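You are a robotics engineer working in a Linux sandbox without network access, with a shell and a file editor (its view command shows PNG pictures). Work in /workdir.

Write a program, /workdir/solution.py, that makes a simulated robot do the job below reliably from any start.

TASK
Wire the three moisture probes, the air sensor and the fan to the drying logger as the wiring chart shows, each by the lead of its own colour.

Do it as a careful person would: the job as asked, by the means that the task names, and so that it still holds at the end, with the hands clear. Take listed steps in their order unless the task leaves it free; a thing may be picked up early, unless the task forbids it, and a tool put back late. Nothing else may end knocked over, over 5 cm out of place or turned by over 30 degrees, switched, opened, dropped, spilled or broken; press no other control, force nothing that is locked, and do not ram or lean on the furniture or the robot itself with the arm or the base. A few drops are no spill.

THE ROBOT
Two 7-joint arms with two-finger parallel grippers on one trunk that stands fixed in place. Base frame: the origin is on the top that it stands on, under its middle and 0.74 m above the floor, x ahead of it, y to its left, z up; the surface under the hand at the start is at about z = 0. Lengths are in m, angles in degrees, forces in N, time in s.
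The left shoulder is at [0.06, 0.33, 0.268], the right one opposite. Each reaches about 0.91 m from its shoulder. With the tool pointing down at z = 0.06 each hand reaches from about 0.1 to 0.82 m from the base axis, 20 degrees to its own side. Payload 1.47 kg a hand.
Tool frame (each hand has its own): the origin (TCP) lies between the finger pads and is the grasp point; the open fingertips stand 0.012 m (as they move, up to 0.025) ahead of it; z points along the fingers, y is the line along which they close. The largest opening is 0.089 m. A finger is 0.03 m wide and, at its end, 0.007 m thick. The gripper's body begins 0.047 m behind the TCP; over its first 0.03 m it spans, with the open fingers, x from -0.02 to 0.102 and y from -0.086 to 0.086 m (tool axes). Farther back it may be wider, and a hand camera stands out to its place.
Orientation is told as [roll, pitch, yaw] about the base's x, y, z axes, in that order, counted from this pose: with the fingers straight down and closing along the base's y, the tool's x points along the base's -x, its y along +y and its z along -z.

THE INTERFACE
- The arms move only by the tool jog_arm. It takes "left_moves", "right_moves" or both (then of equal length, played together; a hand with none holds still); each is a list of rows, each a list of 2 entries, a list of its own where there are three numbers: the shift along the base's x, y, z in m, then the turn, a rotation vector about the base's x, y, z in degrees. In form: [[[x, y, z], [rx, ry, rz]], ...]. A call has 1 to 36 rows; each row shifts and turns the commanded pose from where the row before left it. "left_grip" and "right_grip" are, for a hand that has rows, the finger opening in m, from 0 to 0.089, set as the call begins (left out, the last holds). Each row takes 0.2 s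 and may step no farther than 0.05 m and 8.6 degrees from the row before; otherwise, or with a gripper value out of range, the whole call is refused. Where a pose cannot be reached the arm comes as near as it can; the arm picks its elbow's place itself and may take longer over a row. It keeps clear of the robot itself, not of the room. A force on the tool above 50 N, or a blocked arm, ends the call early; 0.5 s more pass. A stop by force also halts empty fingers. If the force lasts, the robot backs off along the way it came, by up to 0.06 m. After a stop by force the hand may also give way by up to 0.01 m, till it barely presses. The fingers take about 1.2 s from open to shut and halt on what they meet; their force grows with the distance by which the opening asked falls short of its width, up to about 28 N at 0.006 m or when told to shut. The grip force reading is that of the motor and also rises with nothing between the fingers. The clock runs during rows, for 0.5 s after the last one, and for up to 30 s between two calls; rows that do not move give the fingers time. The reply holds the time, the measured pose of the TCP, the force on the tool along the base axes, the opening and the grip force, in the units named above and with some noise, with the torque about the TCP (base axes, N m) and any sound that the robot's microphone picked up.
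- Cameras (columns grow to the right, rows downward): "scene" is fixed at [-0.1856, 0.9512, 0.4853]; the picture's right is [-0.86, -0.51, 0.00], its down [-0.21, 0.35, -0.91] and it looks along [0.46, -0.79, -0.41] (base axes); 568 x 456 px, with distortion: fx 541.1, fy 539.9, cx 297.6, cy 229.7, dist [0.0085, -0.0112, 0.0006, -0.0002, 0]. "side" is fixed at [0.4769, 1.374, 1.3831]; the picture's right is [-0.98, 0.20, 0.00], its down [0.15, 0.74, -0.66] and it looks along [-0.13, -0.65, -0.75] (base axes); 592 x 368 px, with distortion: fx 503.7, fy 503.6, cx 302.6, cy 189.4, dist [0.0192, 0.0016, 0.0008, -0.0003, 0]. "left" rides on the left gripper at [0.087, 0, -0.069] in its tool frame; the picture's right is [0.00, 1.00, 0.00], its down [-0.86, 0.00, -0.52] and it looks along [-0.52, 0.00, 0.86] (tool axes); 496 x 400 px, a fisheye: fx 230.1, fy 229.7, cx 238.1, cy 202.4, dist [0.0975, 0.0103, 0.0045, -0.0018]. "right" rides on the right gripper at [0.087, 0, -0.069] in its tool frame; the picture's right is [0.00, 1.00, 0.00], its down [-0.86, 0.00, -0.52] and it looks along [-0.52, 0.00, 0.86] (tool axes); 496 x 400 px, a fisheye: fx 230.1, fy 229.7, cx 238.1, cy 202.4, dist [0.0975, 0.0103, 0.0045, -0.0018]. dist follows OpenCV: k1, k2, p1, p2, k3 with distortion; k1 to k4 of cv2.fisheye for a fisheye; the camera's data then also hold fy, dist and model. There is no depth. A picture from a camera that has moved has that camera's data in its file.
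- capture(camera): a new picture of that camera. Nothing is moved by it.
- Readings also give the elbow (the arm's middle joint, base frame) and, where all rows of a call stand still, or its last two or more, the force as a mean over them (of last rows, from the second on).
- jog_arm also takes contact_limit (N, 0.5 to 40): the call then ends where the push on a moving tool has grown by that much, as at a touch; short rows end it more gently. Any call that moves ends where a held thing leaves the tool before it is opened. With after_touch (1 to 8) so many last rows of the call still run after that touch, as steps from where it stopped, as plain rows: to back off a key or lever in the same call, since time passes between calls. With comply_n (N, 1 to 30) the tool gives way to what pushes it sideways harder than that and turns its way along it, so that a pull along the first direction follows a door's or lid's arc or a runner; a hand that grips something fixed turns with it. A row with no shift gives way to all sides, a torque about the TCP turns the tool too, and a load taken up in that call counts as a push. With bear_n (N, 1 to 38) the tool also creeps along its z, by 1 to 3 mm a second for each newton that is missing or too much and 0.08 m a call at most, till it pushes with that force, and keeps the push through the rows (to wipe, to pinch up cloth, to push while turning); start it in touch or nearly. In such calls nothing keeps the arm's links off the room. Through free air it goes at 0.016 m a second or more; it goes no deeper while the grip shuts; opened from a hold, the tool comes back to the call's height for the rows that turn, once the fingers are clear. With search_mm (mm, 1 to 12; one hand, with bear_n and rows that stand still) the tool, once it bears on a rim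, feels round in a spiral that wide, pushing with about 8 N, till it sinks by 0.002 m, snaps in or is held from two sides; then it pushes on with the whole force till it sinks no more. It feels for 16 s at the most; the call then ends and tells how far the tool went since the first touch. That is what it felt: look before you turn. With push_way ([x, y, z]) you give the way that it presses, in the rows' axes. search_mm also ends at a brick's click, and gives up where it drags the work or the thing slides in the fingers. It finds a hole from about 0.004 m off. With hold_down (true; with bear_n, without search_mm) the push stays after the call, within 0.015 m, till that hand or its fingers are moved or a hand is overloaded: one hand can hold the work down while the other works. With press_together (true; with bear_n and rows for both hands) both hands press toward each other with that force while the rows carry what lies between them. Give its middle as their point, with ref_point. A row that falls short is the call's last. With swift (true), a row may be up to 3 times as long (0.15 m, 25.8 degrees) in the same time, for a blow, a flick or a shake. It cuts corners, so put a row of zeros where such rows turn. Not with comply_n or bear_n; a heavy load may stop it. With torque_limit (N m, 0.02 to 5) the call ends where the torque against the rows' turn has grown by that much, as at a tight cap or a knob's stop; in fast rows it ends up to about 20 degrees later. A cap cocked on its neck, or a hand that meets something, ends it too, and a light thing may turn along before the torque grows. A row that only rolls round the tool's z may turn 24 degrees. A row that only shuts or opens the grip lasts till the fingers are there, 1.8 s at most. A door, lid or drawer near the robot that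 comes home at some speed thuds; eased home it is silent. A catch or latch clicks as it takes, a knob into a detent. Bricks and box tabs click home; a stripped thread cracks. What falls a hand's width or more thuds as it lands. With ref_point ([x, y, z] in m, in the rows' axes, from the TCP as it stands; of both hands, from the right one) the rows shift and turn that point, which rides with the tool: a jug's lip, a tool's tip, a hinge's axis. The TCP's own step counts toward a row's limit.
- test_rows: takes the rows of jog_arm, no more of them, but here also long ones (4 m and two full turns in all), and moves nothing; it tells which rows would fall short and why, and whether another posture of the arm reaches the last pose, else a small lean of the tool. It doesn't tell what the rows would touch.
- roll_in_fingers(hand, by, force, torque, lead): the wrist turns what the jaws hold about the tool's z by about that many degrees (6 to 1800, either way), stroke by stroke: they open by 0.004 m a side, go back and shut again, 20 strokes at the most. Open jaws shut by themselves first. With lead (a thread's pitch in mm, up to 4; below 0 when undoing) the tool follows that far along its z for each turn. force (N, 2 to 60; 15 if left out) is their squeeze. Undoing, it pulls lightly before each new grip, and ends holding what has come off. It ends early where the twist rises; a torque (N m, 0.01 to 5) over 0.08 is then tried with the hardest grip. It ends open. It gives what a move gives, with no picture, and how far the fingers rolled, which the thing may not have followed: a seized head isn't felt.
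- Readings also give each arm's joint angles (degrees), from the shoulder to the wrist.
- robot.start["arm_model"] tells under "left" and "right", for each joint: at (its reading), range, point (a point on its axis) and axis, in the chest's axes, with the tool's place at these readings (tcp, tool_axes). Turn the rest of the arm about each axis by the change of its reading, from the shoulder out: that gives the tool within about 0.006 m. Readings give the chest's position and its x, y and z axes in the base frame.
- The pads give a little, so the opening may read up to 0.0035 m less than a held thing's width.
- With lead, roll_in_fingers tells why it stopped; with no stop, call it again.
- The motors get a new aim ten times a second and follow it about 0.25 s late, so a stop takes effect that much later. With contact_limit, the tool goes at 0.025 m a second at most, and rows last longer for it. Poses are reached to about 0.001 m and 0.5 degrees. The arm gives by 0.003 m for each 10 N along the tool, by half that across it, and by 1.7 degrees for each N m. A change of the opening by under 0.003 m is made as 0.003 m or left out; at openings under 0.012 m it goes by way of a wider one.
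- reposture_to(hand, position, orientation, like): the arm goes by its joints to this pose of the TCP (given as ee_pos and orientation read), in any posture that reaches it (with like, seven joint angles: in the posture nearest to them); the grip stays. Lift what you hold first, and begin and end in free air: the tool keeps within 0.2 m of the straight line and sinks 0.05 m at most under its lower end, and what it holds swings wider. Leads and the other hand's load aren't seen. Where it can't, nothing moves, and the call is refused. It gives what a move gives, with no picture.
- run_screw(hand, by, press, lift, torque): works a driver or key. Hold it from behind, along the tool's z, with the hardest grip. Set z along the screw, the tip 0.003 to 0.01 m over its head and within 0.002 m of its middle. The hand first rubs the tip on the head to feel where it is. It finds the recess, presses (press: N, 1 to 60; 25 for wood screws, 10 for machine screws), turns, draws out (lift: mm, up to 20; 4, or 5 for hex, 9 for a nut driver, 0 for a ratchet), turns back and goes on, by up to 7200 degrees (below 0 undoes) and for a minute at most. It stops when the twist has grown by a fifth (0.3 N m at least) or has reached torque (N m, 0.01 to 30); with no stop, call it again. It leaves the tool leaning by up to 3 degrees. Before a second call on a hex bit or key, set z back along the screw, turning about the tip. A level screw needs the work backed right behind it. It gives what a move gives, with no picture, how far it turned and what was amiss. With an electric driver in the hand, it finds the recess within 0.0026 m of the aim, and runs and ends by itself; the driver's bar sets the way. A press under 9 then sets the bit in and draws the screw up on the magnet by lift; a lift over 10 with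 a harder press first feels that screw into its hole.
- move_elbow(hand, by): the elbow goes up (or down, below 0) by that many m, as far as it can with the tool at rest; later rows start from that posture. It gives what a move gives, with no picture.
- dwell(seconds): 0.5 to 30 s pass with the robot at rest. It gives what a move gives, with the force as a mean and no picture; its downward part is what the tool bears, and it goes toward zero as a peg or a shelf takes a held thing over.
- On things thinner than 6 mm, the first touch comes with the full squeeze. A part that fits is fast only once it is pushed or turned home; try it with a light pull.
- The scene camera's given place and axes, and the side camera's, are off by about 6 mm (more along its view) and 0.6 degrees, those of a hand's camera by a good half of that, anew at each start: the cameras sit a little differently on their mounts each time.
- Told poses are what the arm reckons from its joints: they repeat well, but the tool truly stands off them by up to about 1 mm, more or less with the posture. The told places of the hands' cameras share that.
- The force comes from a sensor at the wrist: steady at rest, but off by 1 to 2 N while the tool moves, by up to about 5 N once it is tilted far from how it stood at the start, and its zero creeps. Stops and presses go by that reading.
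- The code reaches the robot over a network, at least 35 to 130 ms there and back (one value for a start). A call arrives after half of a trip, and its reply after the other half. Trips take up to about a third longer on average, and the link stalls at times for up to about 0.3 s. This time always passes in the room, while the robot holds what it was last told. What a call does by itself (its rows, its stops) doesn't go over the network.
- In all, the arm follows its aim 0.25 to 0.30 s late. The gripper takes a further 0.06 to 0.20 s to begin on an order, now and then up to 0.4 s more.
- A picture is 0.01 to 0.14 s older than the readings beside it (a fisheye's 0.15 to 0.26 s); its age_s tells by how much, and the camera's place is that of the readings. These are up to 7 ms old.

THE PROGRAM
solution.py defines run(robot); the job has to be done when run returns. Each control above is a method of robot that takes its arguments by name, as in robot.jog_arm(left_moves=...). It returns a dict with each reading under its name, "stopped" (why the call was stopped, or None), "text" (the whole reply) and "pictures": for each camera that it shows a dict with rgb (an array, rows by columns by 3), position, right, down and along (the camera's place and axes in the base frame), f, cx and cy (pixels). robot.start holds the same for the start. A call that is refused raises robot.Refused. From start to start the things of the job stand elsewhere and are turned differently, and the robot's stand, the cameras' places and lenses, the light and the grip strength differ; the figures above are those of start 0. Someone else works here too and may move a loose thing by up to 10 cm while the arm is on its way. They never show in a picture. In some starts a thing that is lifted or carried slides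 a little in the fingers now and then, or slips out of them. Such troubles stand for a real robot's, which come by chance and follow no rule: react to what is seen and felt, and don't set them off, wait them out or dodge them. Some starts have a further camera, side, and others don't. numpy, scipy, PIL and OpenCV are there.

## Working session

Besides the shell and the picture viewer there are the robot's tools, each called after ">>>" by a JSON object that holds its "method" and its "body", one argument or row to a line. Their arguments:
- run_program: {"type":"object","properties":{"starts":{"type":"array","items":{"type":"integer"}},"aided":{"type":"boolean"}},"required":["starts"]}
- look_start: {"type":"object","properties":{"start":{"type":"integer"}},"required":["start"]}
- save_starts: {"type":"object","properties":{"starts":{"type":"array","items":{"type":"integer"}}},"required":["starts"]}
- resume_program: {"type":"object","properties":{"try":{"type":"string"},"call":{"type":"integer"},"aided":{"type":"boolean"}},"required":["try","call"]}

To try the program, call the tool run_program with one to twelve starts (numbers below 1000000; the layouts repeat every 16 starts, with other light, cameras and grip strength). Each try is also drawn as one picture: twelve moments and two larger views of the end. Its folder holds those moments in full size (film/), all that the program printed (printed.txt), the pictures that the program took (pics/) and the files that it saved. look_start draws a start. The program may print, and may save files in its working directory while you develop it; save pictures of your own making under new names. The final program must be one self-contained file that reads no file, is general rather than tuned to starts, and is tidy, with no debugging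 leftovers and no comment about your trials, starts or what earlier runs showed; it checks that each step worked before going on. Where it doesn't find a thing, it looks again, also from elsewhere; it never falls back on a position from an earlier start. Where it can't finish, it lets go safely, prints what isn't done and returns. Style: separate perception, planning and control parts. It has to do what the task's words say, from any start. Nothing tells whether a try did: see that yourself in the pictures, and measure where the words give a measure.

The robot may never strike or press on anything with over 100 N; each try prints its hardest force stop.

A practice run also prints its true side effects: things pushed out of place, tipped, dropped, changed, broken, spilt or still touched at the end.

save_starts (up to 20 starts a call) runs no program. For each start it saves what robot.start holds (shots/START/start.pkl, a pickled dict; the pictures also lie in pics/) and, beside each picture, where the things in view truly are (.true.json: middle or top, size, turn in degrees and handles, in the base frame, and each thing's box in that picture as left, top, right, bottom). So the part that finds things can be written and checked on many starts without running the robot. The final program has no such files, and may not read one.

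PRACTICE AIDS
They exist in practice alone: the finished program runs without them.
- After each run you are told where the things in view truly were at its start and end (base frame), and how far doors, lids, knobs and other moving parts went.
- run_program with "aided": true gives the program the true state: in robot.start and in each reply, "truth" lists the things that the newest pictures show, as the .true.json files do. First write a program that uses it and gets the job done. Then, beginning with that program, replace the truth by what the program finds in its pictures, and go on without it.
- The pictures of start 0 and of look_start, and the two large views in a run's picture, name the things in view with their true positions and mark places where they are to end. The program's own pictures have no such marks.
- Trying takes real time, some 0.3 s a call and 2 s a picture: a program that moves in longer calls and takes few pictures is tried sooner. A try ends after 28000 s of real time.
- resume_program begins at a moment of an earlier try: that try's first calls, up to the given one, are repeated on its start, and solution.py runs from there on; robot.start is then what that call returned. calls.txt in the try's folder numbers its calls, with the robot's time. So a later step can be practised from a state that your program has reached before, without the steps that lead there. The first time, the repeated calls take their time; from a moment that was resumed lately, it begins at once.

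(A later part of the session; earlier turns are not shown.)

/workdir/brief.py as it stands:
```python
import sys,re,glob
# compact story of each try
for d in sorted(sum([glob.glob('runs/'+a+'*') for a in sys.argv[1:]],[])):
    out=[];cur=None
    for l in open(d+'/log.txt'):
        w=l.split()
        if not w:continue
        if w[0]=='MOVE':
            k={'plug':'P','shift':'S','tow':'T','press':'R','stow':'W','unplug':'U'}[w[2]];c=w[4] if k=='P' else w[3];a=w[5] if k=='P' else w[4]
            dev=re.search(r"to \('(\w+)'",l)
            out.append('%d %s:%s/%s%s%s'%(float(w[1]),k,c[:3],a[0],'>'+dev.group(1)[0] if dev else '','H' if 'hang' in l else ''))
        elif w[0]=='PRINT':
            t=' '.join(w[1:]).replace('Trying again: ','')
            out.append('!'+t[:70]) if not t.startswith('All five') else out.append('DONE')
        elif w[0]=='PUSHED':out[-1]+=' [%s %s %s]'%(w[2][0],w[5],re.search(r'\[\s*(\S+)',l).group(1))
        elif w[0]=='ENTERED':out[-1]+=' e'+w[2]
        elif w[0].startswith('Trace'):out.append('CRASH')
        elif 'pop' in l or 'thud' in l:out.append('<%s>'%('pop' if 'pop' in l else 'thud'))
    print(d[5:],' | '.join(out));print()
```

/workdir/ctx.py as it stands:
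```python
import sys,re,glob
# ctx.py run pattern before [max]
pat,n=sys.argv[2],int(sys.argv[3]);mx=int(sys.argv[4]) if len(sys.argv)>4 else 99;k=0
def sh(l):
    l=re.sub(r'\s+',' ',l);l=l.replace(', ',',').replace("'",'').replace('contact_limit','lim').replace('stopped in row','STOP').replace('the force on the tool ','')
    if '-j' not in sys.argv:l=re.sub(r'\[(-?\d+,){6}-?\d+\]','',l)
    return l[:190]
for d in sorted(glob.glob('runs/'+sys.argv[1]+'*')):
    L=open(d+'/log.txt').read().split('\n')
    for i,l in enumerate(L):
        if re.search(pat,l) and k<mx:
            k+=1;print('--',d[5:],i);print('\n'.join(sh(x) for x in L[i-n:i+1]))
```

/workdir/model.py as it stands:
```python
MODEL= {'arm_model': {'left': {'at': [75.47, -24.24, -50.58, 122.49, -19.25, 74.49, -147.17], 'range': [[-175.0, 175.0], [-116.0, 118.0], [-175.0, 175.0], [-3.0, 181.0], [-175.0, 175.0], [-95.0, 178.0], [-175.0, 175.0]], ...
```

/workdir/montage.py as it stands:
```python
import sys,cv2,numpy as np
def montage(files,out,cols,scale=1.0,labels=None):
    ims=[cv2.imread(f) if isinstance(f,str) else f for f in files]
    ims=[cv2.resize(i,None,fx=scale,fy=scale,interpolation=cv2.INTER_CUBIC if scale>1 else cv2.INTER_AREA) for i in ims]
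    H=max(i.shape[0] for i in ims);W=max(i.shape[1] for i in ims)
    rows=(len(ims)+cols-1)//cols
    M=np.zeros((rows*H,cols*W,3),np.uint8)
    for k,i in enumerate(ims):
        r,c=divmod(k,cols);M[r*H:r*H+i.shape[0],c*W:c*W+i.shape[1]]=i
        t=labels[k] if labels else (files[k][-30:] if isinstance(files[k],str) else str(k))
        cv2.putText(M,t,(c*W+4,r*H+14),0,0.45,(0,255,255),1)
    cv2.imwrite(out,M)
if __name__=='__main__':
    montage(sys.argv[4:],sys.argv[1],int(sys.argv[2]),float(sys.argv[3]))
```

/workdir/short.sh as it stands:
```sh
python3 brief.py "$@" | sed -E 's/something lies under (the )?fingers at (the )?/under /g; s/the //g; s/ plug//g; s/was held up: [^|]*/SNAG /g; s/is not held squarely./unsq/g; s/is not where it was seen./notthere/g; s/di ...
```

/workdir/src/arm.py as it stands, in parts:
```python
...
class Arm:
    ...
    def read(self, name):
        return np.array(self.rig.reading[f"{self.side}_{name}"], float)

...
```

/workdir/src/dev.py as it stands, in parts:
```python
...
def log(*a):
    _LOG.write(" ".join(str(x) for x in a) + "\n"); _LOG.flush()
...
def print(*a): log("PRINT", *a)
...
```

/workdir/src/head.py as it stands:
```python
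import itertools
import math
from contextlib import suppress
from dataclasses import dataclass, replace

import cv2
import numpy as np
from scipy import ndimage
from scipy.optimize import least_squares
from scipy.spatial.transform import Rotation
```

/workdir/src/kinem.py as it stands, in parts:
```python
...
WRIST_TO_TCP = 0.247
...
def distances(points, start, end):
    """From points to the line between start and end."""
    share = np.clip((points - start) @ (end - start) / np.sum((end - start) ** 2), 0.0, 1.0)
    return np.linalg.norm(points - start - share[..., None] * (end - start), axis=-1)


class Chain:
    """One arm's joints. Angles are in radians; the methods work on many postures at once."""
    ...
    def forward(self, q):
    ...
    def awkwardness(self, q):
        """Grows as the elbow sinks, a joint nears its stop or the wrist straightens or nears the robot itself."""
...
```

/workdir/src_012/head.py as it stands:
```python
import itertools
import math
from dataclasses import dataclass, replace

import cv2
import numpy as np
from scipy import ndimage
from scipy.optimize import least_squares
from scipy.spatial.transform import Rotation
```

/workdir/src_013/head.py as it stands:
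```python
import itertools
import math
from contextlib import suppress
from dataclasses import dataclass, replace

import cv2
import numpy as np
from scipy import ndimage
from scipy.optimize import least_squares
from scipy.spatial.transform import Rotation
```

>>> {"method": "run_program", "body": {
  "starts": [32,33,34,36,37,38,39,41]
}}

```text
start 32: the program ran to its end; ended at 2347 s after 1208 calls; force stops 0; side effects: none; picture: runs/016_start32/film.png
truly, at the start (base frame, m): blue lead middle [0.164, 0.521, 0.003]; blue plug middle [0.256, 0.596, 0.007], turned -83.0 degrees; blue plug middle [0.271, 0.471, 0.007], turned -83.0 degrees; white lead middle [0.226, 0.359, 0.003]; white plug middle [0.319, 0.432, 0.007], turned -84.0 degrees; white plug middle [0.332, 0.306, 0.007], turned -84.0 degrees; red lead middle [0.214, 0.202, 0.003]; red plug middle [0.316, 0.263, 0.007], turned -91.0 degrees; red plug middle [0.312, 0.137, 0.007], turned -91.0 degrees; black lead middle [0.147, 0.05, 0.003]; black plug middle [0.235, 0.115, 0.007], turned -89.0 degrees; black plug middle [0.238, -0.011, 0.007], turned -89.0 degrees; yellow lead middle [0.352, -0.121, 0.003]; yellow plug middle [0.474, -0.076, 0.007], turned -108.0 degrees; yellow plug middle [0.436, -0.196, 0.007], turned -108.0 degrees; wiring chart middle [0.67, 0.048, 0.169], turned -88.0 degrees
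truly, at the end (base frame, m): blue lead middle [0.294, 0.352, 0.03]; blue plug middle [0.395, 0.485, 0.045], turned -90.0 degrees; blue plug middle [0.395, 0.288, 0.045], turned 90.0 degrees; white lead middle [0.27, 0.061, 0.017]; white plug middle [0.395, 0.156, 0.045], turned -90.0 degrees; white plug middle [0.395, 0.0, 0.045], turned -90.0 degrees; red lead middle [0.283, 0.402, 0.032]; red plug middle [0.395, 0.244, 0.045], turned -90.0 degrees; red plug middle [0.395, 0.58, 0.045], turned -90.0 degrees; black lead middle [0.3, 0.0, 0.015]; black plug middle [0.385, 0.112, 0.045], turned -90.0 degrees; black plug middle [0.385, -0.12, 0.045], turned -90.0 degrees; yellow lead middle [0.297, 0.321, 0.024]; yellow plug middle [0.395, 0.2, 0.045], turned 90.0 degrees; yellow plug middle [0.395, 0.39, 0.045], turned -90.0 degrees

start 33: the program ran to its end; ended at 3150 s after 1559 calls; force stops 0; side effects: none; picture: runs/016_start33/film.png
truly, at the start (base frame, m): blue lead middle [0.256, 0.405, 0.003]; blue plug middle [0.365, 0.45, 0.007], turned -100.0 degrees; blue plug middle [0.344, 0.326, 0.007], turned -100.0 degrees; white lead middle [0.187, 0.192, 0.003]; white plug middle [0.296, 0.237, 0.007], turned -100.0 degrees; white plug middle [0.275, 0.113, 0.007], turned -100.0 degrees; red lead middle [0.252, -0.053, 0.004]; red plug middle [0.35, -0.028, 0.007], turned -96.0 degrees; red plug middle [0.337, -0.154, 0.007], turned -96.0 degrees; black lead middle [0.197, -0.14, 0.003]; black plug middle [0.3, -0.103, 0.007], turned -105.0 degrees; black plug middle [0.267, -0.225, 0.007], turned -105.0 degrees; yellow lead middle [0.231, -0.345, 0.003]; yellow plug middle [0.337, -0.292, 0.007], turned -96.0 degrees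; yellow plug middle [0.324, -0.418, 0.007], turned -96.0 degrees; wiring chart middle [0.647, -0.098, 0.169], turned -89.0 degrees
truly, at the end (base frame, m): blue lead middle [0.29, 0.192, 0.02]; blue plug middle [0.395, 0.088, 0.045], turned 90.0 degrees; blue plug middle [0.395, 0.285, 0.045], turned -90.0 degrees; white lead middle [0.296, -0.144, 0.027]; white plug middle [0.395, -0.2, 0.045], turned -90.0 degrees; white plug middle [0.395, -0.044, 0.045], turned -90.0 degrees; red lead middle [0.308, 0.261, 0.029]; red plug middle [0.395, 0.044, 0.045], turned -90.0 degrees; red plug middle [0.395, 0.38, 0.045], turned -90.0 degrees; black lead middle [0.294, -0.206, 0.015]; black plug middle [0.385, -0.088, 0.045], turned -90.0 degrees; black plug middle [0.385, -0.32, 0.045], turned -90.0 degrees; yellow lead middle [0.289, 0.114, 0.029]; yellow plug middle [0.395, 0.0, 0.045], turned -90.0 degrees; yellow plug middle [0.395, 0.19, 0.045], turned -90.0 degrees

start 34: the program ran to its end; ended at 3018 s after 1523 calls; force stops 0; side effects: none; picture: runs/016_start34/film.png
truly, at the start (base frame, m): blue lead middle [0.164, 0.027, 0.003]; blue plug middle [0.256, 0.102, 0.007], turned -83.0 degrees; blue plug middle [0.271, -0.023, 0.007], turned -83.0 degrees; white lead middle [0.187, -0.145, 0.003]; white plug middle [0.284, -0.077, 0.007], turned -87.0 degrees; white plug middle [0.291, -0.202, 0.007], turned -87.0 degrees; red lead middle [0.208, -0.303, 0.003]; red plug middle [0.306, -0.236, 0.007], turned -88.0 degrees; red plug middle [0.31, -0.362, 0.007], turned -88.0 degrees; black lead middle [0.213, -0.511, 0.005]; black plug middle [0.278, -0.424, 0.007], turned -71.0 degrees; black plug middle [0.32, -0.543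, 0.008], turned -73.0 degrees; yellow lead middle [0.219, -0.609, 0.003]; yellow plug middle [0.337, -0.609, 0.007], turned -124.0 degrees; yellow plug middle [0.27, -0.717, 0.007], turned -123.0 degrees
truly, at the end (base frame, m): blue lead middle [0.293, -0.114, 0.014]; blue plug middle [0.395, -0.015, 0.045], turned -90.0 degrees; blue plug middle [0.395, -0.212, 0.045], turned -90.0 degrees; white lead middle [0.286, -0.414, 0.022]; white plug middle [0.395, -0.5, 0.045], turned 90.0 degrees; white plug middle [0.395, -0.344, 0.045], turned -90.0 degrees; red lead middle [0.294, -0.088, 0.019]; red plug middle [0.395, 0.08, 0.045], turned -90.0 degrees; red plug middle [0.395, -0.256, 0.045], turned -90.0 degrees; black lead middle [0.292, -0.506, 0.021]; black plug middle [0.385, -0.62, 0.045], turned 90.0 degrees; black plug middle [0.385, -0.388, 0.045], turned -90.0 degrees; yellow lead middle [0.305, -0.179, 0.023]; yellow plug middle [0.395, -0.11, 0.045], turned 90.0 degrees; yellow plug middle [0.395, -0.3, 0.045], turned -90.0 degrees

start 36: the program ran to its end; ended at 2136 s after 1059 calls; force stops 0; side effects: none; picture: runs/016_start36/film.png
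truly, at the start (base frame, m): blue lead middle [0.262, 0.417, 0.003]; blue plug middle [0.377, 0.445, 0.007], turned -108.0 degrees; blue plug middle [0.338, 0.326, 0.007], turned -108.0 degrees; white lead middle [0.189, 0.172, 0.003]; white plug middle [0.291, 0.231, 0.007], turned -92.0 degrees; white plug middle [0.287, 0.105, 0.007], turned -92.0 degrees; red lead middle [0.232, 0.016, 0.003]; red plug middle [0.335, 0.066, 0.007], turned -96.0 degrees; red plug middle [0.328, -0.058, 0.007], turned -98.0 degrees; black lead middle [0.228, -0.042, 0.003]; black plug middle [0.319, 0.021, 0.007], turned -88.0 degrees; black plug middle [0.316, -0.104, 0.007], turned -91.0 degrees; yellow lead middle [0.206, -0.19, 0.003]; yellow plug middle [0.324, -0.181, 0.007], turned -118.0 degrees; yellow plug middle [0.265, -0.292, 0.007], turned -118.0 degrees; wiring chart middle [0.621, -0.082, 0.169], turned -106.0 degrees
truly, at the end (base frame, m): blue lead middle [0.295, 0.149, 0.037]; blue plug middle [0.395, 0.285, 0.045], turned -90.0 degrees; blue plug middle [0.395, 0.088, 0.045], turned 90.0 degrees; white lead middle [0.29, -0.119, 0.025]; white plug middle [0.395, -0.044, 0.045], turned -90.0 degrees; white plug middle [0.395, -0.2, 0.045], turned -90.0 degrees; red lead middle [0.291, 0.238, 0.033]; red plug middle [0.395, 0.38, 0.045], turned 90.0 degrees; red plug middle [0.395, 0.044, 0.045], turned -90.0 degrees; black lead middle [0.29, -0.209, 0.021]; black plug middle [0.385, -0.32, 0.045], turned 90.0 degrees; black plug middle [0.385, -0.088, 0.045], turned -90.0 degrees; yellow lead middle [0.29, 0.108, 0.02]; yellow plug middle [0.395, 0.0, 0.045], turned -90.0 degrees; yellow plug middle [0.395, 0.19, 0.045], turned -90.0 degrees

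start 37: the program ran to its end; ended at 2556 s after 1289 calls; force stops 0; side effects: none; picture: runs/016_start37/film.png
truly, at the start (base frame, m): blue lead middle [0.244, 0.072, 0.003]; blue plug middle [0.327, 0.156, 0.007], turned -77.0 degrees; blue plug middle [0.356, 0.033, 0.007], turned -77.0 degrees; white lead middle [0.223, -0.127, 0.003]; white plug middle [0.319, -0.058, 0.007], turned -86.0 degrees; white plug middle [0.328, -0.184, 0.007], turned -86.0 degrees; red lead middle [0.243, -0.312, 0.003]; red plug middle [0.336, -0.236, 0.007], turned -83.0 degrees; red plug middle [0.349, -0.36, 0.007], turned -83.0 degrees; black lead middle [0.203, -0.448, 0.004]; black plug middle [0.301, -0.408, 0.007], turned -103.0 degrees; black plug middle [0.276, -0.529, 0.007], turned -103.0 degrees; yellow lead middle [0.158, -0.628, 0.003]; yellow plug middle [0.264, -0.576, 0.007], turned -96.0 degrees; yellow plug middle [0.251, -0.701, 0.007], turned -96.0 degrees
truly, at the end (base frame, m): blue lead middle [0.298, -0.153, 0.027]; blue plug middle [0.395, -0.015, 0.045], turned -90.0 degrees; blue plug middle [0.395, -0.212, 0.045], turned 90.0 degrees; white lead middle [0.298, -0.448, 0.029]; white plug middle [0.395, -0.344, 0.045], turned -90.0 degrees; white plug middle [0.395, -0.5, 0.045], turned 90.0 degrees; red lead middle [0.294, -0.078, 0.019]; red plug middle [0.395, -0.256, 0.045], turned -90.0 degrees; red plug middle [0.395, 0.08, 0.045], turned 90.0 degrees; black lead middle [0.29, -0.506, 0.02]; black plug middle [0.385, -0.62, 0.044], turned 90.0 degrees; black plug middle [0.385, -0.388, 0.045], turned -90.0 degrees; yellow lead middle [0.286, -0.229, 0.037]; yellow plug middle [0.395, -0.11, 0.045], turned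 90.0 degrees; yellow plug middle [0.395, -0.3, 0.045], turned 90.0 degrees

start 38: the program ran to its end; ended at 2405 s after 1231 calls; force stops 0; side effects: none; picture: runs/016_start38/film.png
truly, at the start (base frame, m): blue lead middle [0.231, 0.387, 0.003]; blue plug middle [0.336, 0.442, 0.007], turned -94.0 degrees; blue plug middle [0.326, 0.316, 0.007], turned -94.0 degrees; white lead middle [0.231, 0.152, 0.003]; white plug middle [0.307, 0.241, 0.007], turned -72.0 degrees; white plug middle [0.345, 0.121, 0.007], turned -72.0 degrees; red lead middle [0.202, 0.012, 0.003]; red plug middle [0.304, 0.074, 0.007], turned -87.0 degrees; red plug middle [0.3, -0.052, 0.007], turned -93.0 degrees; black lead middle [0.274, -0.104, 0.003]; black plug middle [0.337, -0.013, 0.007], turned -70.0 degrees; black plug middle [0.381, -0.131, 0.007], turned -69.0 degrees; yellow lead middle [0.283, -0.288, 0.003]; yellow plug middle [0.397, -0.255, 0.007], turned -106.0 degrees; yellow plug middle [0.361, -0.376, 0.007], turned -106.0 degrees; wiring chart middle [0.655, -0.139, 0.169], turned -93.0 degrees
truly, at the end (base frame, m): blue lead middle [0.305, 0.147, 0.033]; blue plug middle [0.395, 0.285, 0.045], turned -90.0 degrees; blue plug middle [0.395, 0.088, 0.045], turned 90.0 degrees; white lead middle [0.29, -0.119, 0.024]; white plug middle [0.395, -0.044, 0.045], turned -90.0 degrees; white plug middle [0.395, -0.2, 0.045], turned -90.0 degrees; red lead middle [0.287, 0.218, 0.019]; red plug middle [0.395, 0.044, 0.045], turned -90.0 degrees; red plug middle [0.395, 0.38, 0.045], turned 90.0 degrees; black lead middle [0.289, -0.206, 0.02]; black plug middle [0.385, -0.32, 0.045], turned 90.0 degrees; black plug middle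 [0.385, -0.088, 0.045], turned -90.0 degrees; yellow lead middle [0.299, 0.122, 0.028]; yellow plug middle [0.395, 0.19, 0.045], turned 90.0 degrees; yellow plug middle [0.395, 0.0, 0.045], turned -90.0 degrees

start 39: the program ran to its end; ended at 2319 s after 1131 calls; force stops 0; side effects: none; picture: runs/016_start39/film.png
truly, at the start (base frame, m): blue lead middle [0.115, 0.533, 0.003]; blue plug middle [0.219, 0.588, 0.007], turned -95.0 degrees; blue plug middle [0.209, 0.462, 0.007], turned -95.0 degrees; white lead middle [0.226, 0.392, 0.003]; white plug middle [0.344, 0.435, 0.007], turned -112.0 degrees; white plug middle [0.297, 0.319, 0.007], turned -112.0 degrees; red lead middle [0.216, 0.204, 0.003]; red plug middle [0.321, 0.252, 0.007], turned -93.0 degrees; red plug middle [0.313, 0.135, 0.007], turned -98.0 degrees; black lead middle [0.213, 0.109, 0.003]; black plug middle [0.309, 0.155, 0.007], turned -104.0 degrees; black plug middle [0.299, 0.034, 0.007], turned -95.0 degrees; yellow lead middle [0.255, -0.139, 0.003]; yellow plug middle [0.348, -0.066, 0.007], turned -84.0 degrees; yellow plug middle [0.361, -0.191, 0.007], turned -84.0 degrees; wiring chart middle [0.666, 0.047, 0.169], turned -93.0 degrees
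truly, at the end (base frame, m): blue lead middle [0.299, 0.355, 0.026]; blue plug middle [0.395, 0.485, 0.045], turned -90.0 degrees; blue plug middle [0.395, 0.288, 0.045], turned 90.0 degrees; white lead middle [0.291, 0.097, 0.022]; white plug middle [0.395, 0.0, 0.045], turned 90.0 degrees; white plug middle [0.395, 0.156, 0.045], turned -90.0 degrees; red lead middle [0.293, 0.421, 0.022]; red plug middle [0.395, 0.244, 0.045], turned -90.0 degrees; red plug middle [0.395, 0.58, 0.045], turned 90.0 degrees; black lead middle [0.297, -0.007, 0.015]; black plug middle [0.385, 0.112, 0.045], turned -90.0 degrees; black plug middle [0.385, -0.12, 0.045], turned -90.0 degrees; yellow lead middle [0.287, 0.312, 0.032]; yellow plug middle [0.395, 0.2, 0.045], turned -90.0 degrees; yellow plug middle [0.395, 0.39, 0.045], turned -90.0 degrees

start 41: the program ran to its end; ended at 2206 s after 1127 calls; force stops 0; side effects: none; picture: runs/016_start41/film.png
truly, at the start (base frame, m): blue lead middle [0.136, 0.578, 0.003]; blue plug middle [0.254, 0.584, 0.007], turned -119.0 degrees; blue plug middle [0.193, 0.474, 0.007], turned -119.0 degrees; white lead middle [0.23, 0.369, 0.003]; white plug middle [0.328, 0.435, 0.007], turned -88.0 degrees; white plug middle [0.332, 0.309, 0.007], turned -88.0 degrees; red lead middle [0.219, 0.095, 0.003]; red plug middle [0.318, 0.159, 0.007], turned -90.0 degrees; red plug middle [0.32, 0.032, 0.007], turned -89.0 degrees; black lead middle [0.265, 0.127, 0.004]; black plug middle [0.348, 0.2, 0.007], turned -83.0 degrees; black plug middle [0.362, 0.074, 0.007], turned -84.0 degrees; yellow lead middle [0.138, -0.115, 0.003]; yellow plug middle [0.246, -0.065, 0.007], turned -97.0 degrees; yellow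 plug middle [0.229, -0.19, 0.007], turned -97.0 degrees; wiring chart middle [0.633, 0.026, 0.169], turned -84.0 degrees
truly, at the end (base frame, m): blue lead middle [0.288, 0.384, 0.021]; blue plug middle [0.395, 0.288, 0.045], turned -90.0 degrees; blue plug middle [0.395, 0.485, 0.045], turned 90.0 degrees; white lead middle [0.27, 0.054, 0.056]; white plug middle [0.395, 0.0, 0.045], turned 90.0 degrees; white plug middle [0.395, 0.156, 0.045], turned -90.0 degrees; red lead middle [0.288, 0.405, 0.023]; red plug middle [0.395, 0.244, 0.045], turned -90.0 degrees; red plug middle [0.395, 0.58, 0.045], turned -90.0 degrees; black lead middle [0.291, -0.006, 0.021]; black plug middle [0.385, -0.12, 0.045], turned 90.0 degrees; black plug middle [0.385, 0.112, 0.045], turned -90.0 degrees; yellow lead middle [0.301, 0.333, 0.035]; yellow plug middle [0.395, 0.39, 0.045], turned 90.0 degrees; yellow plug middle [0.395, 0.2, 0.045], turned -90.0 degrees
```

```bash
cd /workdir && cp -r src src_016 && bash short.sh 016 | cut -c1-1500; grep -h CPU runs/016*/log.txt | tr '\n' ' '; cat runs/016_start32/printed.txt | head
```

```text
016_start32 176 W:red/lH|333 T:yel/r!right fingers closed to 0.0 mm.|401 T:yel/l|477 P:yel/l>lH!yellow unsq|573 P:yel/l>yH ok|786 P:yel/l>l ok|931 P:bla/l>lH ok|1113 P:bla/r>b ok|1224 P:whi/l>lH ok|1430 P:whi/l>w ok|1557 P:blu/l>bH ok|1754 P:blu/l>l ok|1913 P:red/l>rH ok|2092 P:red/l>l!red unsq|2174 P:red/l>l ok|DONE

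016_start33 216 W:whi/lH|367 P:blu/l>bH ok|613 P:blu/l>l ok|754 P:red/r>lH ok|928 P:red/l>r!red unsq|1034 P:red/l>r!left hand was held up.|1138 S:red/l!left hand was held up.|1242 U:red/l>l|<pop>|1331 P:red/r>lH ok|1501 P:red/l>r ok|1670 P:yel/r>lH ok|1916 P:yel/l>y ok|2057 P:bla/r>lH ok|2223 P:bla/r>b!black unsq|2329 S:bla/r|2424 S:bla/l|2506 P:bla/r>b ok|2649 P:whi/l>lH e12.3 [F 12.9 -24.6] [F 14.0 -24.2] [F 14.8 -24.] [F 27.6 -25.2] [T 4.9 -24.8]|2975 P:whi/r>w ok|DONE

016_start34 195 W:whi/rH!right arm fell short.|272 W:whi/lH|425 P:blu/r>lH ok|629 P:blu/r>b ok|760 P:red/r>lH ok|980 P:red/l>r ok|1106 P:yel/r>lH ok|1301 P:yel/r>y!yellow unsq|1423 P:yel/l>y!yellow unsq|1509 P:yel/r>y!yellow unsq|1586 P:yel/l>y!yellow unsq|1662 S:yel/r|1744 U:yel/r>l|<pop>|1851 P:yel/r>lH ok|2076 P:yel/r>y ok|2237 P:bla/r>lH ok|2415 P:bla/r>b ok|2531 S:whi/l|2610 P:whi/r>lH ok|2826 P:whi/r>w okR|DONE

016_start36 205 W:red/lH!left arm fell short.|294 W:whi/rH|462 P:yel/r>lH ok|647 P:yel/l>y ok|800 P:blu/l>bH ok|985 P:blu/l>l ok|1152 P:red/r>lH ok|1332 P:red/l>r ok|1497 P:bla/r>lH ok|1658 P:bla/r>b ok|1800 P:whi/r>lH ok|1993 P:whi/r>w ok|DONE

016_start37 198 P:bla/r>lH ok|385 P:bla/r>b ok|513 P:whi/r>lH ok|715 P:whi/r>w ok|881 P:red/r>lH ok|1095 P:red/l>r ok|1238 P:blu/l>bH ok|1421 P:blu/r>l ok|1589 P:yel/r>yH!right arm fell short.|<thud>|1760 S:yel/r|1880 P:yel/l>yH okR|2124 P:yel/r>l okR|DONE

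016_start38 200 W:whi/rH|378 P:red/l>lH ok|558 P:red/l>r ok|722 P:blu/l>bH ok|928 P:blu/l>l ok|1090 P:yel/r>lH ok|1274 P:yel/l>y okR|1491 P:bla/r>lH ok|1757 P:bla/r>b!right arm fell short.|1831 S:bla/r|1921 P:bla/r>b ok|2049 P:whi/r>lH ok|2262 P:whi/r>w ok|DONE

016_start39 189 W:whi/lH|345 P:blu/l>bH ok|555 P:blu/l>l ok|746 P:red/l>lH ok|981 P:red/l>r ok|1119 P:yel/l>lH ok|1348 P:yel/l>y ok|1518 P:bla/l>lH ok|1716 P:bla/r>b ok|1830 S:whi/l|1962 P:whi/l>lH ok|2179 P:whi/r>w ok|DONE

016_start41 175 W:red/lH|340 P:bla/l>lH ok|511 P:bla/r>b ok|636 P:whi/l>lH ok|835 P:whi/l>w ok|962 P:blu/l>lH ok|1187 P:blu/l>b ok|1332 P:red/l>rH ok|1542 P:red/l>l!red unsq|1626 P:red/l>l ok|1845 P:yel/r>lH ok|2056 P:yel/l>y ok|DONE

CPU 62.816490517 MB 250 CPU 86.608278056 MB 250 CPU 92.967382804 MB 251 CPU 67.247099814 MB 244 CPU 56.632799768 MB 252 CPU 66.858052395 MB 246 CPU 55.28094981 MB 245 CPU 55.349832087 MB 253 
```

```bash
cd /workdir && python3 - <<'E'
import glob,montage
fs=[sorted(glob.glob(d+'/map*.png'))[-1] for d in sorted(glob.glob('runs/016*'))]
fs+=[d+'/map02.png' for d in ('runs/016_start32','runs/016_start34','runs/016_start36','runs/016_start38')]
montage.montage(fs,'tmp/m.png',2,1.15)
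E
```

```text
(no output)
```

View /workdir/tmp/m.png

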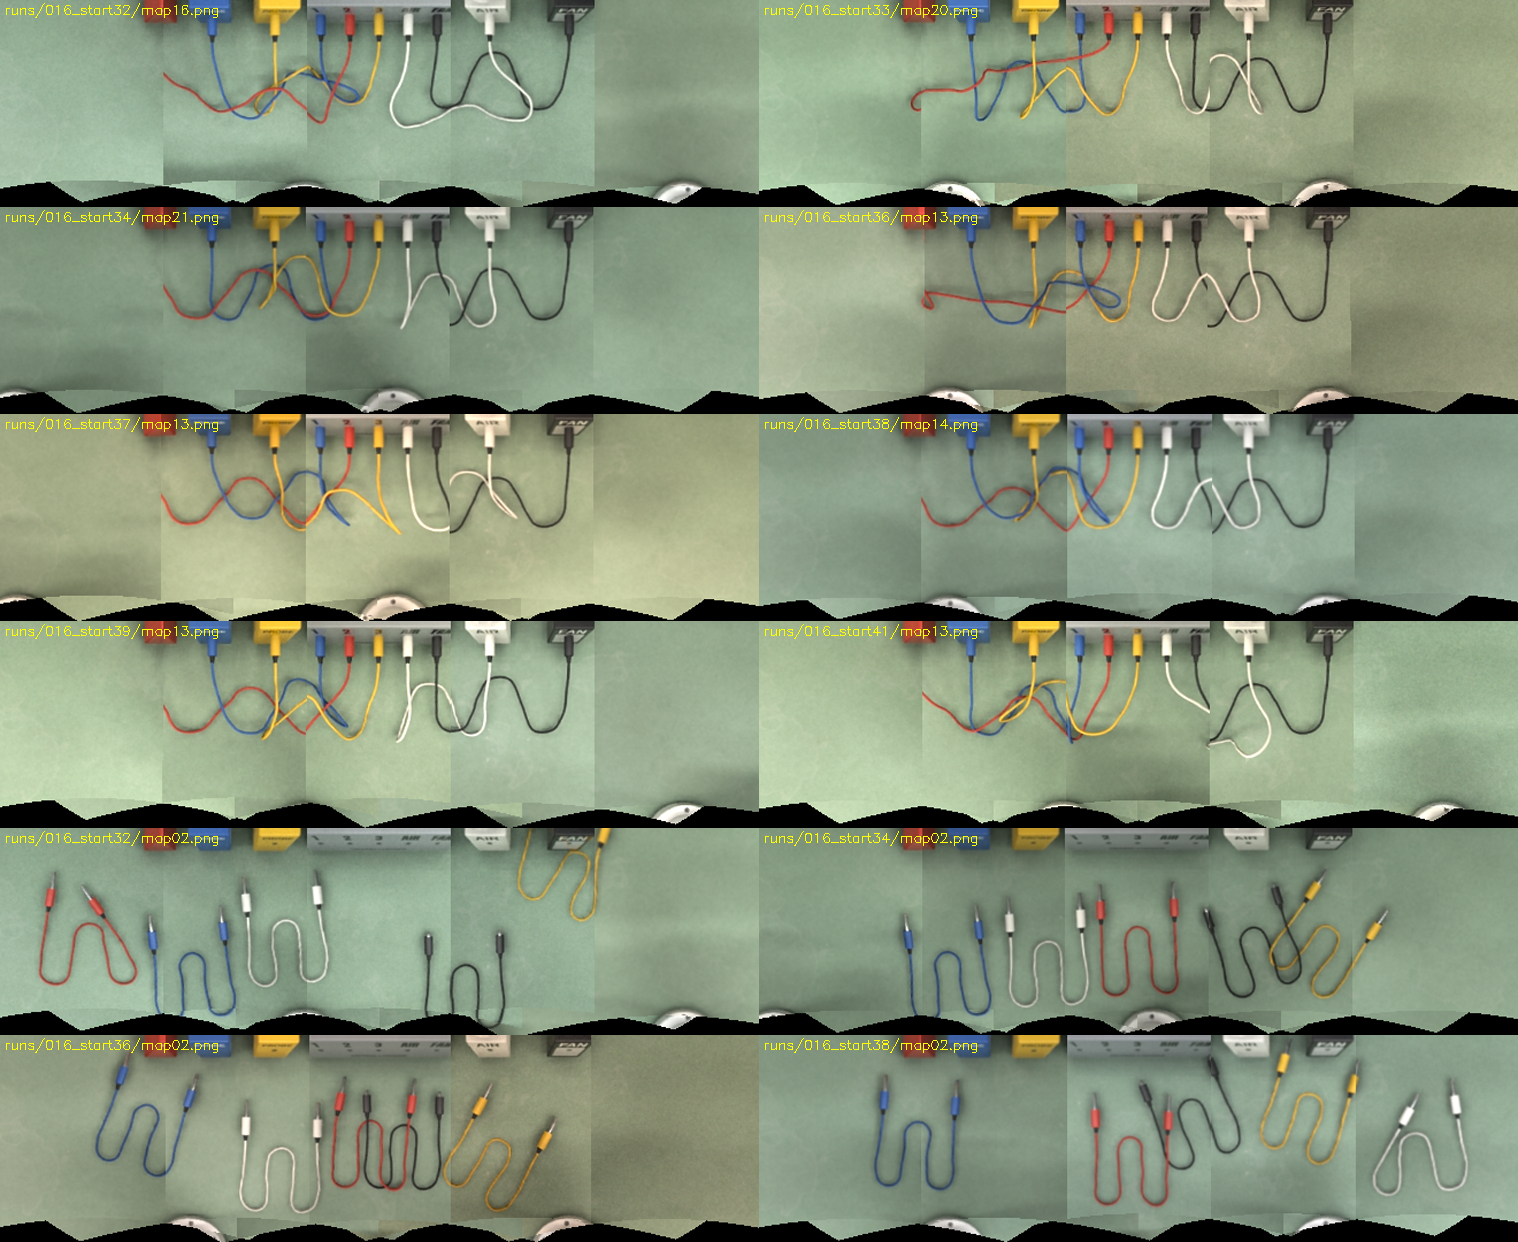

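```bash
cd /workdir && python3 ctx.py 016 'fell short' 6 4 -j | cut -c1-175; python3 ctx.py 016_start37 'thud' 14 1 -j | cut -c1-175
```

```text
-- 016_start34 147
 rep r 218.0 [0.2762,-0.2018,0.2199] [-0.3,0.1,4.0] F [0.0,-0.2,0.6] w 0.0259 [-43,-80,48,150,47,101,155] 
 jog r 220.4 [0.2759,-0.2019,0.1196] [-0.1,0.1,4.0] F [-0.18,0.23,0.14] w 0.0259 [-38,-84,65,161,64,92,155] 
LOOK 24 right 220.4 [ 0.2759 -0.2019 0.1196]
CLOSE white [ 0.2826 -0.2025 0.0073] 2.0 1.03 0
 jog r 222.0 [0.2794,-0.2023,0.1208] [-0.1,0.1,1.9] F [-0.13,0.02,0.28] w 0.0259 [-39,-83,65,161,64,92,156] 
 jog r 225.9 [0.2787,-0.2024,0.0629] [0.0,-0.2,1.9] F [-0.2,0.1,0.4] w 0.0259 [-19,-40,61,168,50,46,173] {lim: 3.0} ["right hand out of reach,approached as far as the arm can:
PRINT Trying again: the right arm fell short.
-- 016_start36 149
 jog l 224.4 [0.3223,0.0666,0.026] [-0.1,0.0,-6.1] F [0.3,0.1,-0.1] w 0.0259 [-47,-67,94,142,79,70,167] 
 jog l 226.4 [0.3223,0.0666,0.026] [-0.1,0.0,-6.1] F [0.58,0.14,-0.19] w 0.0144 [-47,-67,94,142,79,70,167] {left_grip: 0.0} 
TAKEN -0.0 0.0144
 jog l 232.3 [0.3161,0.0667,0.1561] [-0.1,-0.2,-4.8] F [0.0,-0.3,-0.5] w 0.0141 [-40,-65,71,139,60,82,174] {lim: 5.0} 
 jog l 236.0 [0.3027,0.067,0.2322] [-0.1,0.2,-1.9] F [0.2,0.0,-0.5] w 0.0141 [-43,-72,59,132,56,99,175] {lim: 5.0} ["left hand out of reach,approached as far as the arm can: r
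 REFUSED reposture_to was refused: it found no way there; nothing moved [0.291 0.067 0.3 ] [-63. -90. 44. 121. 62. 128. 165.]
PRINT Trying again: the left arm fell short.
-- 016_start37 916
 jog r 1677.2 [0.2673,-0.3003,0.4596] [-0.1,-29.9,-0.1] F [0.2,0.7,-1.0] w 0.0144 [-69,-79,10,130,40,110,135] {lim: 5.0} 
 REFUSED reposture_to was refused: it found no way there; nothing moved [ 0.268 -0.3 0.46 ] [-49. -76. 11. 131. 31. 99. 148.]
 jog r 1684.8 [0.2439,-0.2576,0.3374] [0.0,-15.7,-0.1] F [0.6,0.5,-0.7] w 0.0144 [-96,-103,12,140,43,137,114] {lim: 5.0} 
 REFUSED reposture_to was refused: it found no way there; nothing moved [ 0.244 -0.258 0.338] [-46. -87. 22. 146. 34. 106. 151.]
 jog r 1688.5 [0.267,-0.2189,0.2804] [-0.1,-11.8,-0.2] F [0.6,0.4,-0.7] w 0.0144 [-97,-116,18,143,52,145,121] {lim: 5.0} ["right hand out of reach,approached as far as the arm
 REFUSED reposture_to was refused: it found no way there; nothing moved [ 0.294 -0.173 0.213] [-45. -90. 51. 150. 57. 102. 160.]
PRINT Trying again: the right arm fell short.
-- 016_start38 987
 rep r 1777.9 [0.2485,-0.1859,0.2203] [0.0,-22.0,-0.1] F [0.6,-0.3,1.0] w 0.0264 [-13,-48,38,147,-155,-54,9] 
 jog r 1779.5 [0.2485,-0.1861,0.1202] [0.1,-22.0,-0.1] F [1.02,0.23,-0.04] w 0.0264 [-14,-40,49,158,-148,-35,8] 
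LOOK 71 right 1779.5 [ 0.2485 -0.1861 0.1202]
CLOSE black [ 0.2621 -0.1842 0.0073] 2.0 0.85 0
 jog r 1781.1 [0.2496,-0.1842,0.1201] [0.0,-22.0,2.1] F [0.72,-0.06,0.34] w 0.0264 [-13,-39,48,158,-148,-34,6] 
 jog r 1784.5 [0.25,-0.1844,0.0491] [0.0,-22.0,2.1] F [0.8,-0.2,0.4] w 0.0264 [-21,-26,62,163,-143,-16,4] {lim: 3.0} ["right hand out of reach,approached as far as the arm can
PRINT Trying again: the right arm fell short.
-- 016_start37 924
 jog r 1677.2 [0.2673,-0.3003,0.4596] [-0.1,-29.9,-0.1] F [0.2,0.7,-1.0] w 0.0144 [-69,-79,10,130,40,110,135] {lim: 5.0} 
 REFUSED reposture_to was refused: it found no way there; nothing moved [ 0.268 -0.3 0.46 ] [-49. -76. 11. 131. 31. 99. 148.]
 jog r 1684.8 [0.2439,-0.2576,0.3374] [0.0,-15.7,-0.1] F [0.6,0.5,-0.7] w 0.0144 [-96,-103,12,140,43,137,114] {lim: 5.0} 
 REFUSED reposture_to was refused: it found no way there; nothing moved [ 0.244 -0.258 0.338] [-46. -87. 22. 146. 34. 106. 151.]
 jog r 1688.5 [0.267,-0.2189,0.2804] [-0.1,-11.8,-0.2] F [0.6,0.4,-0.7] w 0.0144 [-97,-116,18,143,52,145,121] {lim: 5.0} ["right hand out of reach,approached as far as the arm
 REFUSED reposture_to was refused: it found no way there; nothing moved [ 0.294 -0.173 0.213] [-45. -90. 51. 150. 57. 102. 160.]
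PRINT Trying again: the right arm fell short.
 jog r 1689.7 [0.2669,-0.2186,0.2803] [-0.1,0.5,-0.1] F [0.9,-0.2,-0.4] w 0.0144 [-97,-110,26,136,47,146,116] {lim: 5.0} 
 jog r 1692.0 [0.267,-0.2193,0.2451] [-0.1,0.4,-0.1] F [0.3,0.1,-0.4] w 0.0144 [-94,-116,29,142,51,146,118] {lim: 3.0} ["right hand out of reach,approached as far as the arm c
 jog r 1692.8 [0.267,-0.2193,0.2453] [-0.1,0.4,-0.1] F [0.5,-0.1,-0.5] w 0.0144 [-94,-116,29,142,51,146,118] {lim: 5.0} ["right hand out of reach,approached as far as the arm 
 jog r 1693.7 [0.267,-0.2193,0.2453] [-0.1,0.4,-0.1] F [0.5,-0.1,-0.4] w 0.0144 [-94,-116,29,142,51,146,118] {lim: 3.0} ["right hand out of reach,approached as far as the arm 
 jog r 1698.0 [0.2611,-0.3084,0.2449] [0.0,0.4,-1.1] F [0.4,0.0,-0.4] w 0.0144 [-99,-108,34,148,46,134,106] {lim: 5.0} ["right hand out of reach,approached as far as the arm c
 jog r 1698.8 [0.2611,-0.3084,0.2449] [0.0,0.4,-1.1] F [0.4,-0.1,-0.6] w 0.0144 [-99,-108,34,148,46,134,106] {lim: 3.0} ["right hand out of reach,approached as far as the arm 
 jog r 1699.9 [0.2611,-0.3084,0.2449] [0.0,0.4,-1.1] F [0.45,-0.09,-0.48] w 0.0144 [-99,-108,34,148,46,134,106] 
 jog r 1701.7 [0.2611,-0.3083,0.2449] [0.0,0.4,-1.1] F [0.46,-0.07,-0.33] w 0.0256 [-99,-108,34,148,46,134,106] {right_grip: 0.026} [heard: thud]
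```

```bash
cd /workdir && cat > t21.py <<'E'
import re,glob,numpy as np
exec(open('src/head.py').read());exec(open('src/kinem.py').read())
from model import MODEL
C={h:Chain(MODEL,h) for h in('left','right')}
ok={'l':[],'r':[]};short={'l':[],'r':[]};ref=[]
for f in sorted(glob.glob('runs/01[236]*/log.txt')):
    h='l'
    for l in open(f):
        m=re.match(r'    (jog|rep) (\w) .*\[((?:-?\d+, ){6}-?\d+)\]',l)
        if m:
            h=m.group(2);(short if 'out of reach' in l else ok)[h].append(eval('['+m.group(3)+']'))
        m=re.match(r'   REFUSED .*\[(.*)\] \[(.*)\]',l)
        if m:ref.append((f[5:16],np.array(m.group(1).split(),float),np.array(m.group(2).split(),float)))
def feats(h,q):
    c=C['left' if h=='l' else 'right'];p,R,pts,_=c.forward(np.radians(q))
    wrist=np.stack([pts[:,4],p-WRIST_TO_TCP*R[:,:,2]])
    return p,pts[:,3],distances(pts[:,3],*c.poles[3]),np.array([distances(wrist,*pole).min(axis=0) for pole in c.poles]).T,c.awkwardness(np.radians(q))
np.set_printoptions(suppress=True,precision=2,linewidth=200)
for h in 'lr':
    q=np.unique(np.array(ok[h]),axis=0);p,e,d,w,a=feats(h,q);k=np.argsort(d)[:4]
    print(h,len(q),'elbow-mast pct',np.percentile(d,[0,.1,1,5]),'wrist',np.percentile(w,[0,.5],axis=0).ravel());print(np.c_[e[k],d[k]])
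seen=[]
for f,p0,q in ref:
    h=min('lr',key=lambda h:np.linalg.norm(feats(h,q[None])[0][0]-p0));p,e,d,w,a=feats(h,q[None])
    if any(np.abs(q-s).max()<12 for s in seen):continue
    seen.append(q);print(f,h,p0,q.astype(int),'e',e[0],'%.2f'%d[0],w[0],'%.1f'%a[0])
E
python3 t21.py
```

```text
l 9583 elbow-mast pct [0.1  0.12 0.16 0.22] wrist [0.13 0.21 0.2  0.2  0.17 0.26 0.24 0.28]
[[-0.09  0.09  0.34  0.1 ]
 [-0.12  0.1   0.34  0.1 ]
 [-0.11  0.1   0.35  0.1 ]
 [-0.12  0.1   0.34  0.1 ]]
r 8509 elbow-mast pct [0.09 0.13 0.18 0.25] wrist [0.13 0.19 0.17 0.14 0.16 0.24 0.22 0.25]
[[-0.11 -0.09  0.31  0.09]
 [-0.11 -0.1   0.34  0.1 ]
 [-0.12 -0.1   0.22  0.1 ]
 [-0.12 -0.11  0.35  0.11]]
013_start19 r [ 0.27 -0.35  0.33] [-45 -46  26 132  12 105 153] e [-0.05 -0.19  0.51] 0.22 [0.35 0.75 0.73 0.53] 0.4
013_start19 l [0.27 0.29 0.22] [ -53  -33   43  140 -156  -67   -7] e [0.01 0.21 0.53] 0.27 [0.27 0.68 0.68 0.51] 0.4
013_start20 l [ 0.3  -0.04  0.22] [   9   -8   46  125    7   61 -161] e [0.05 0.29 0.56] 0.36 [0.4  0.43 0.41 0.4 ] 0.5
013_start20 l [0.32 0.12 0.22] [  27  -26   12  143    6   63 -156] e [-0.02  0.36  0.55] 0.39 [0.31 0.55 0.54 0.43] 0.1
013_start20 l [0.25 0.31 0.22] [ -55  -35   38  143 -157  -67  -29] e [0.01 0.2  0.53] 0.26 [0.26 0.7  0.7  0.51] 0.4
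013_start22 l [0.27 0.25 0.33] [  42  -40  -18  131   -4  100 -151] e [-0.04  0.44  0.52] 0.46 [0.36 0.71 0.7  0.52] 0.2
013_start22 l [0.27 0.5  0.33] [-48 -31  12 127  -3  95 142] e [-0.    0.24  0.55] 0.29 [0.38 0.87 0.87 0.63] 0.1
013_start25 l [0.27 0.7  0.33] [-48  -3  -5 103 -12  89 128] e [0.08 0.36 0.56] 0.43 [0.48 1.05 1.05 0.79] 0.0
013_start26 l [ 0.27 -0.05  0.33] [  48   -2    6  102   12   89 -127] e [0.08 0.3  0.56] 0.38 [0.48 0.49 0.43 0.45] 0.0
013_start27 r [ 0.23 -0.46  0.22] [-100  -31   42  140 -158  -66  -25] e [ 0.12 -0.22  0.54] 0.35 [0.27 0.83 0.83 0.6 ] 0.4
013_start27 r [ 0.23 -0.46  0.22] [-138   43  131  141  147  -73   58] e [-0.04 -0.48  0.51] 0.49 [0.27 0.83 0.83 0.6 ] 1.2
013_start28 l [0.27 0.16 0.33] [ -37  -26   54  113 -159  -83   41] e [0.01 0.24 0.55] 0.29 [0.39 0.61 0.58 0.46] 0.8
013_start28 r [0.27 0.24 0.19] [  72   29   -2   85    1   66 -111] e [ 0.12 -0.15  0.5 ] 0.31 [0.55 0.27 0.22 0.42] 0.4
013_start29 l [0.27 0.82 0.33] [-72  11   5  87  -1  82 124] e [0.1  0.43 0.55] 0.50 [0.53 1.14 1.14 0.85] 0.1
013_start29 r [0.27 0.28 0.33] [ 69  45   6  35  -4 100 -86] e [ 0.14 -0.1   0.44] 0.31 [0.63 0.37 0.21 0.46] 0.8
013_start29 l [0.17 0.5  0.22] [-150   51  131  144  143  -77   53] e [-0.1   0.47  0.48] 0.47 [0.27 0.86 0.86 0.6 ] 1.7
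016_start34 r [ 0.18 -0.41  0.22] [ -91  -46   31  151 -157  -72 -136] e [ 0.09 -0.15  0.5 ] 0.29 [0.22 0.77 0.77 0.53] 0.6
016_start36 l [0.32 0.07 0.22] [-57 -89  57 130  67 114 162] e [-0.06  0.06  0.3 ] 0.09 [0.37 0.47 0.46 0.4 ] 2.1
016_start36 l [0.29 0.07 0.3 ] [-63 -90  44 121  62 128 165] e [-0.04  0.05  0.31] 0.11 [0.41 0.49 0.46 0.38] 2.3
016_start37 r [ 0.27 -0.3   0.46] [-49 -76  11 131  31  99 148] e [-0.11 -0.12  0.39] 0.12 [0.35 0.7  0.67 0.36] 1.0
016_start37 r [ 0.24 -0.26  0.34] [-46 -87  22 146  34 106 151] e [-0.13 -0.11  0.33] 0.11 [0.29 0.63 0.61 0.36] 1.4
016_start37 r [ 0.29 -0.17  0.21] [-45 -90  51 150  57 102 160] e [-0.12 -0.09  0.3 ] 0.10 [0.28 0.53 0.52 0.37] 1.9
016_start41 l [0.27 0.16 0.45] [-68 -86  18 119  50 123 152] e [-0.03  0.06  0.34] 0.12 [0.41 0.6  0.55 0.31] 1.3
016_start41 l [0.27 0.16 0.6 ] [-81 -79   2 103  64 123 152] e [0.02 0.06 0.38] 0.17 [0.47 0.64 0.57 0.25] 1.1
```

```bash
cd /workdir && for s in 32 33 34 41; do grep -B1 'not held squarely' runs/016_start$s/log.txt | grep TAKEN | tr '\n' ' '; echo; done; python3 montage.py tmp/m.png 2 1.15 runs/016_start34/map{08,09,10,11,12,13}.png runs/016_start33/map{05,06,07,08,14,15,16}.png runs/016_start32/map14.png
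```

```text
TAKEN 6.3 0.014 TAKEN 3.4 0.0143 
TAKEN 4.0 0.0144 TAKEN 3.5 0.0144 
TAKEN 3.7 0.0143 TAKEN 3.0 0.0143 TAKEN 4.0 0.0143 TAKEN 3.2 0.0143 
TAKEN 3.7 0.0139 
```

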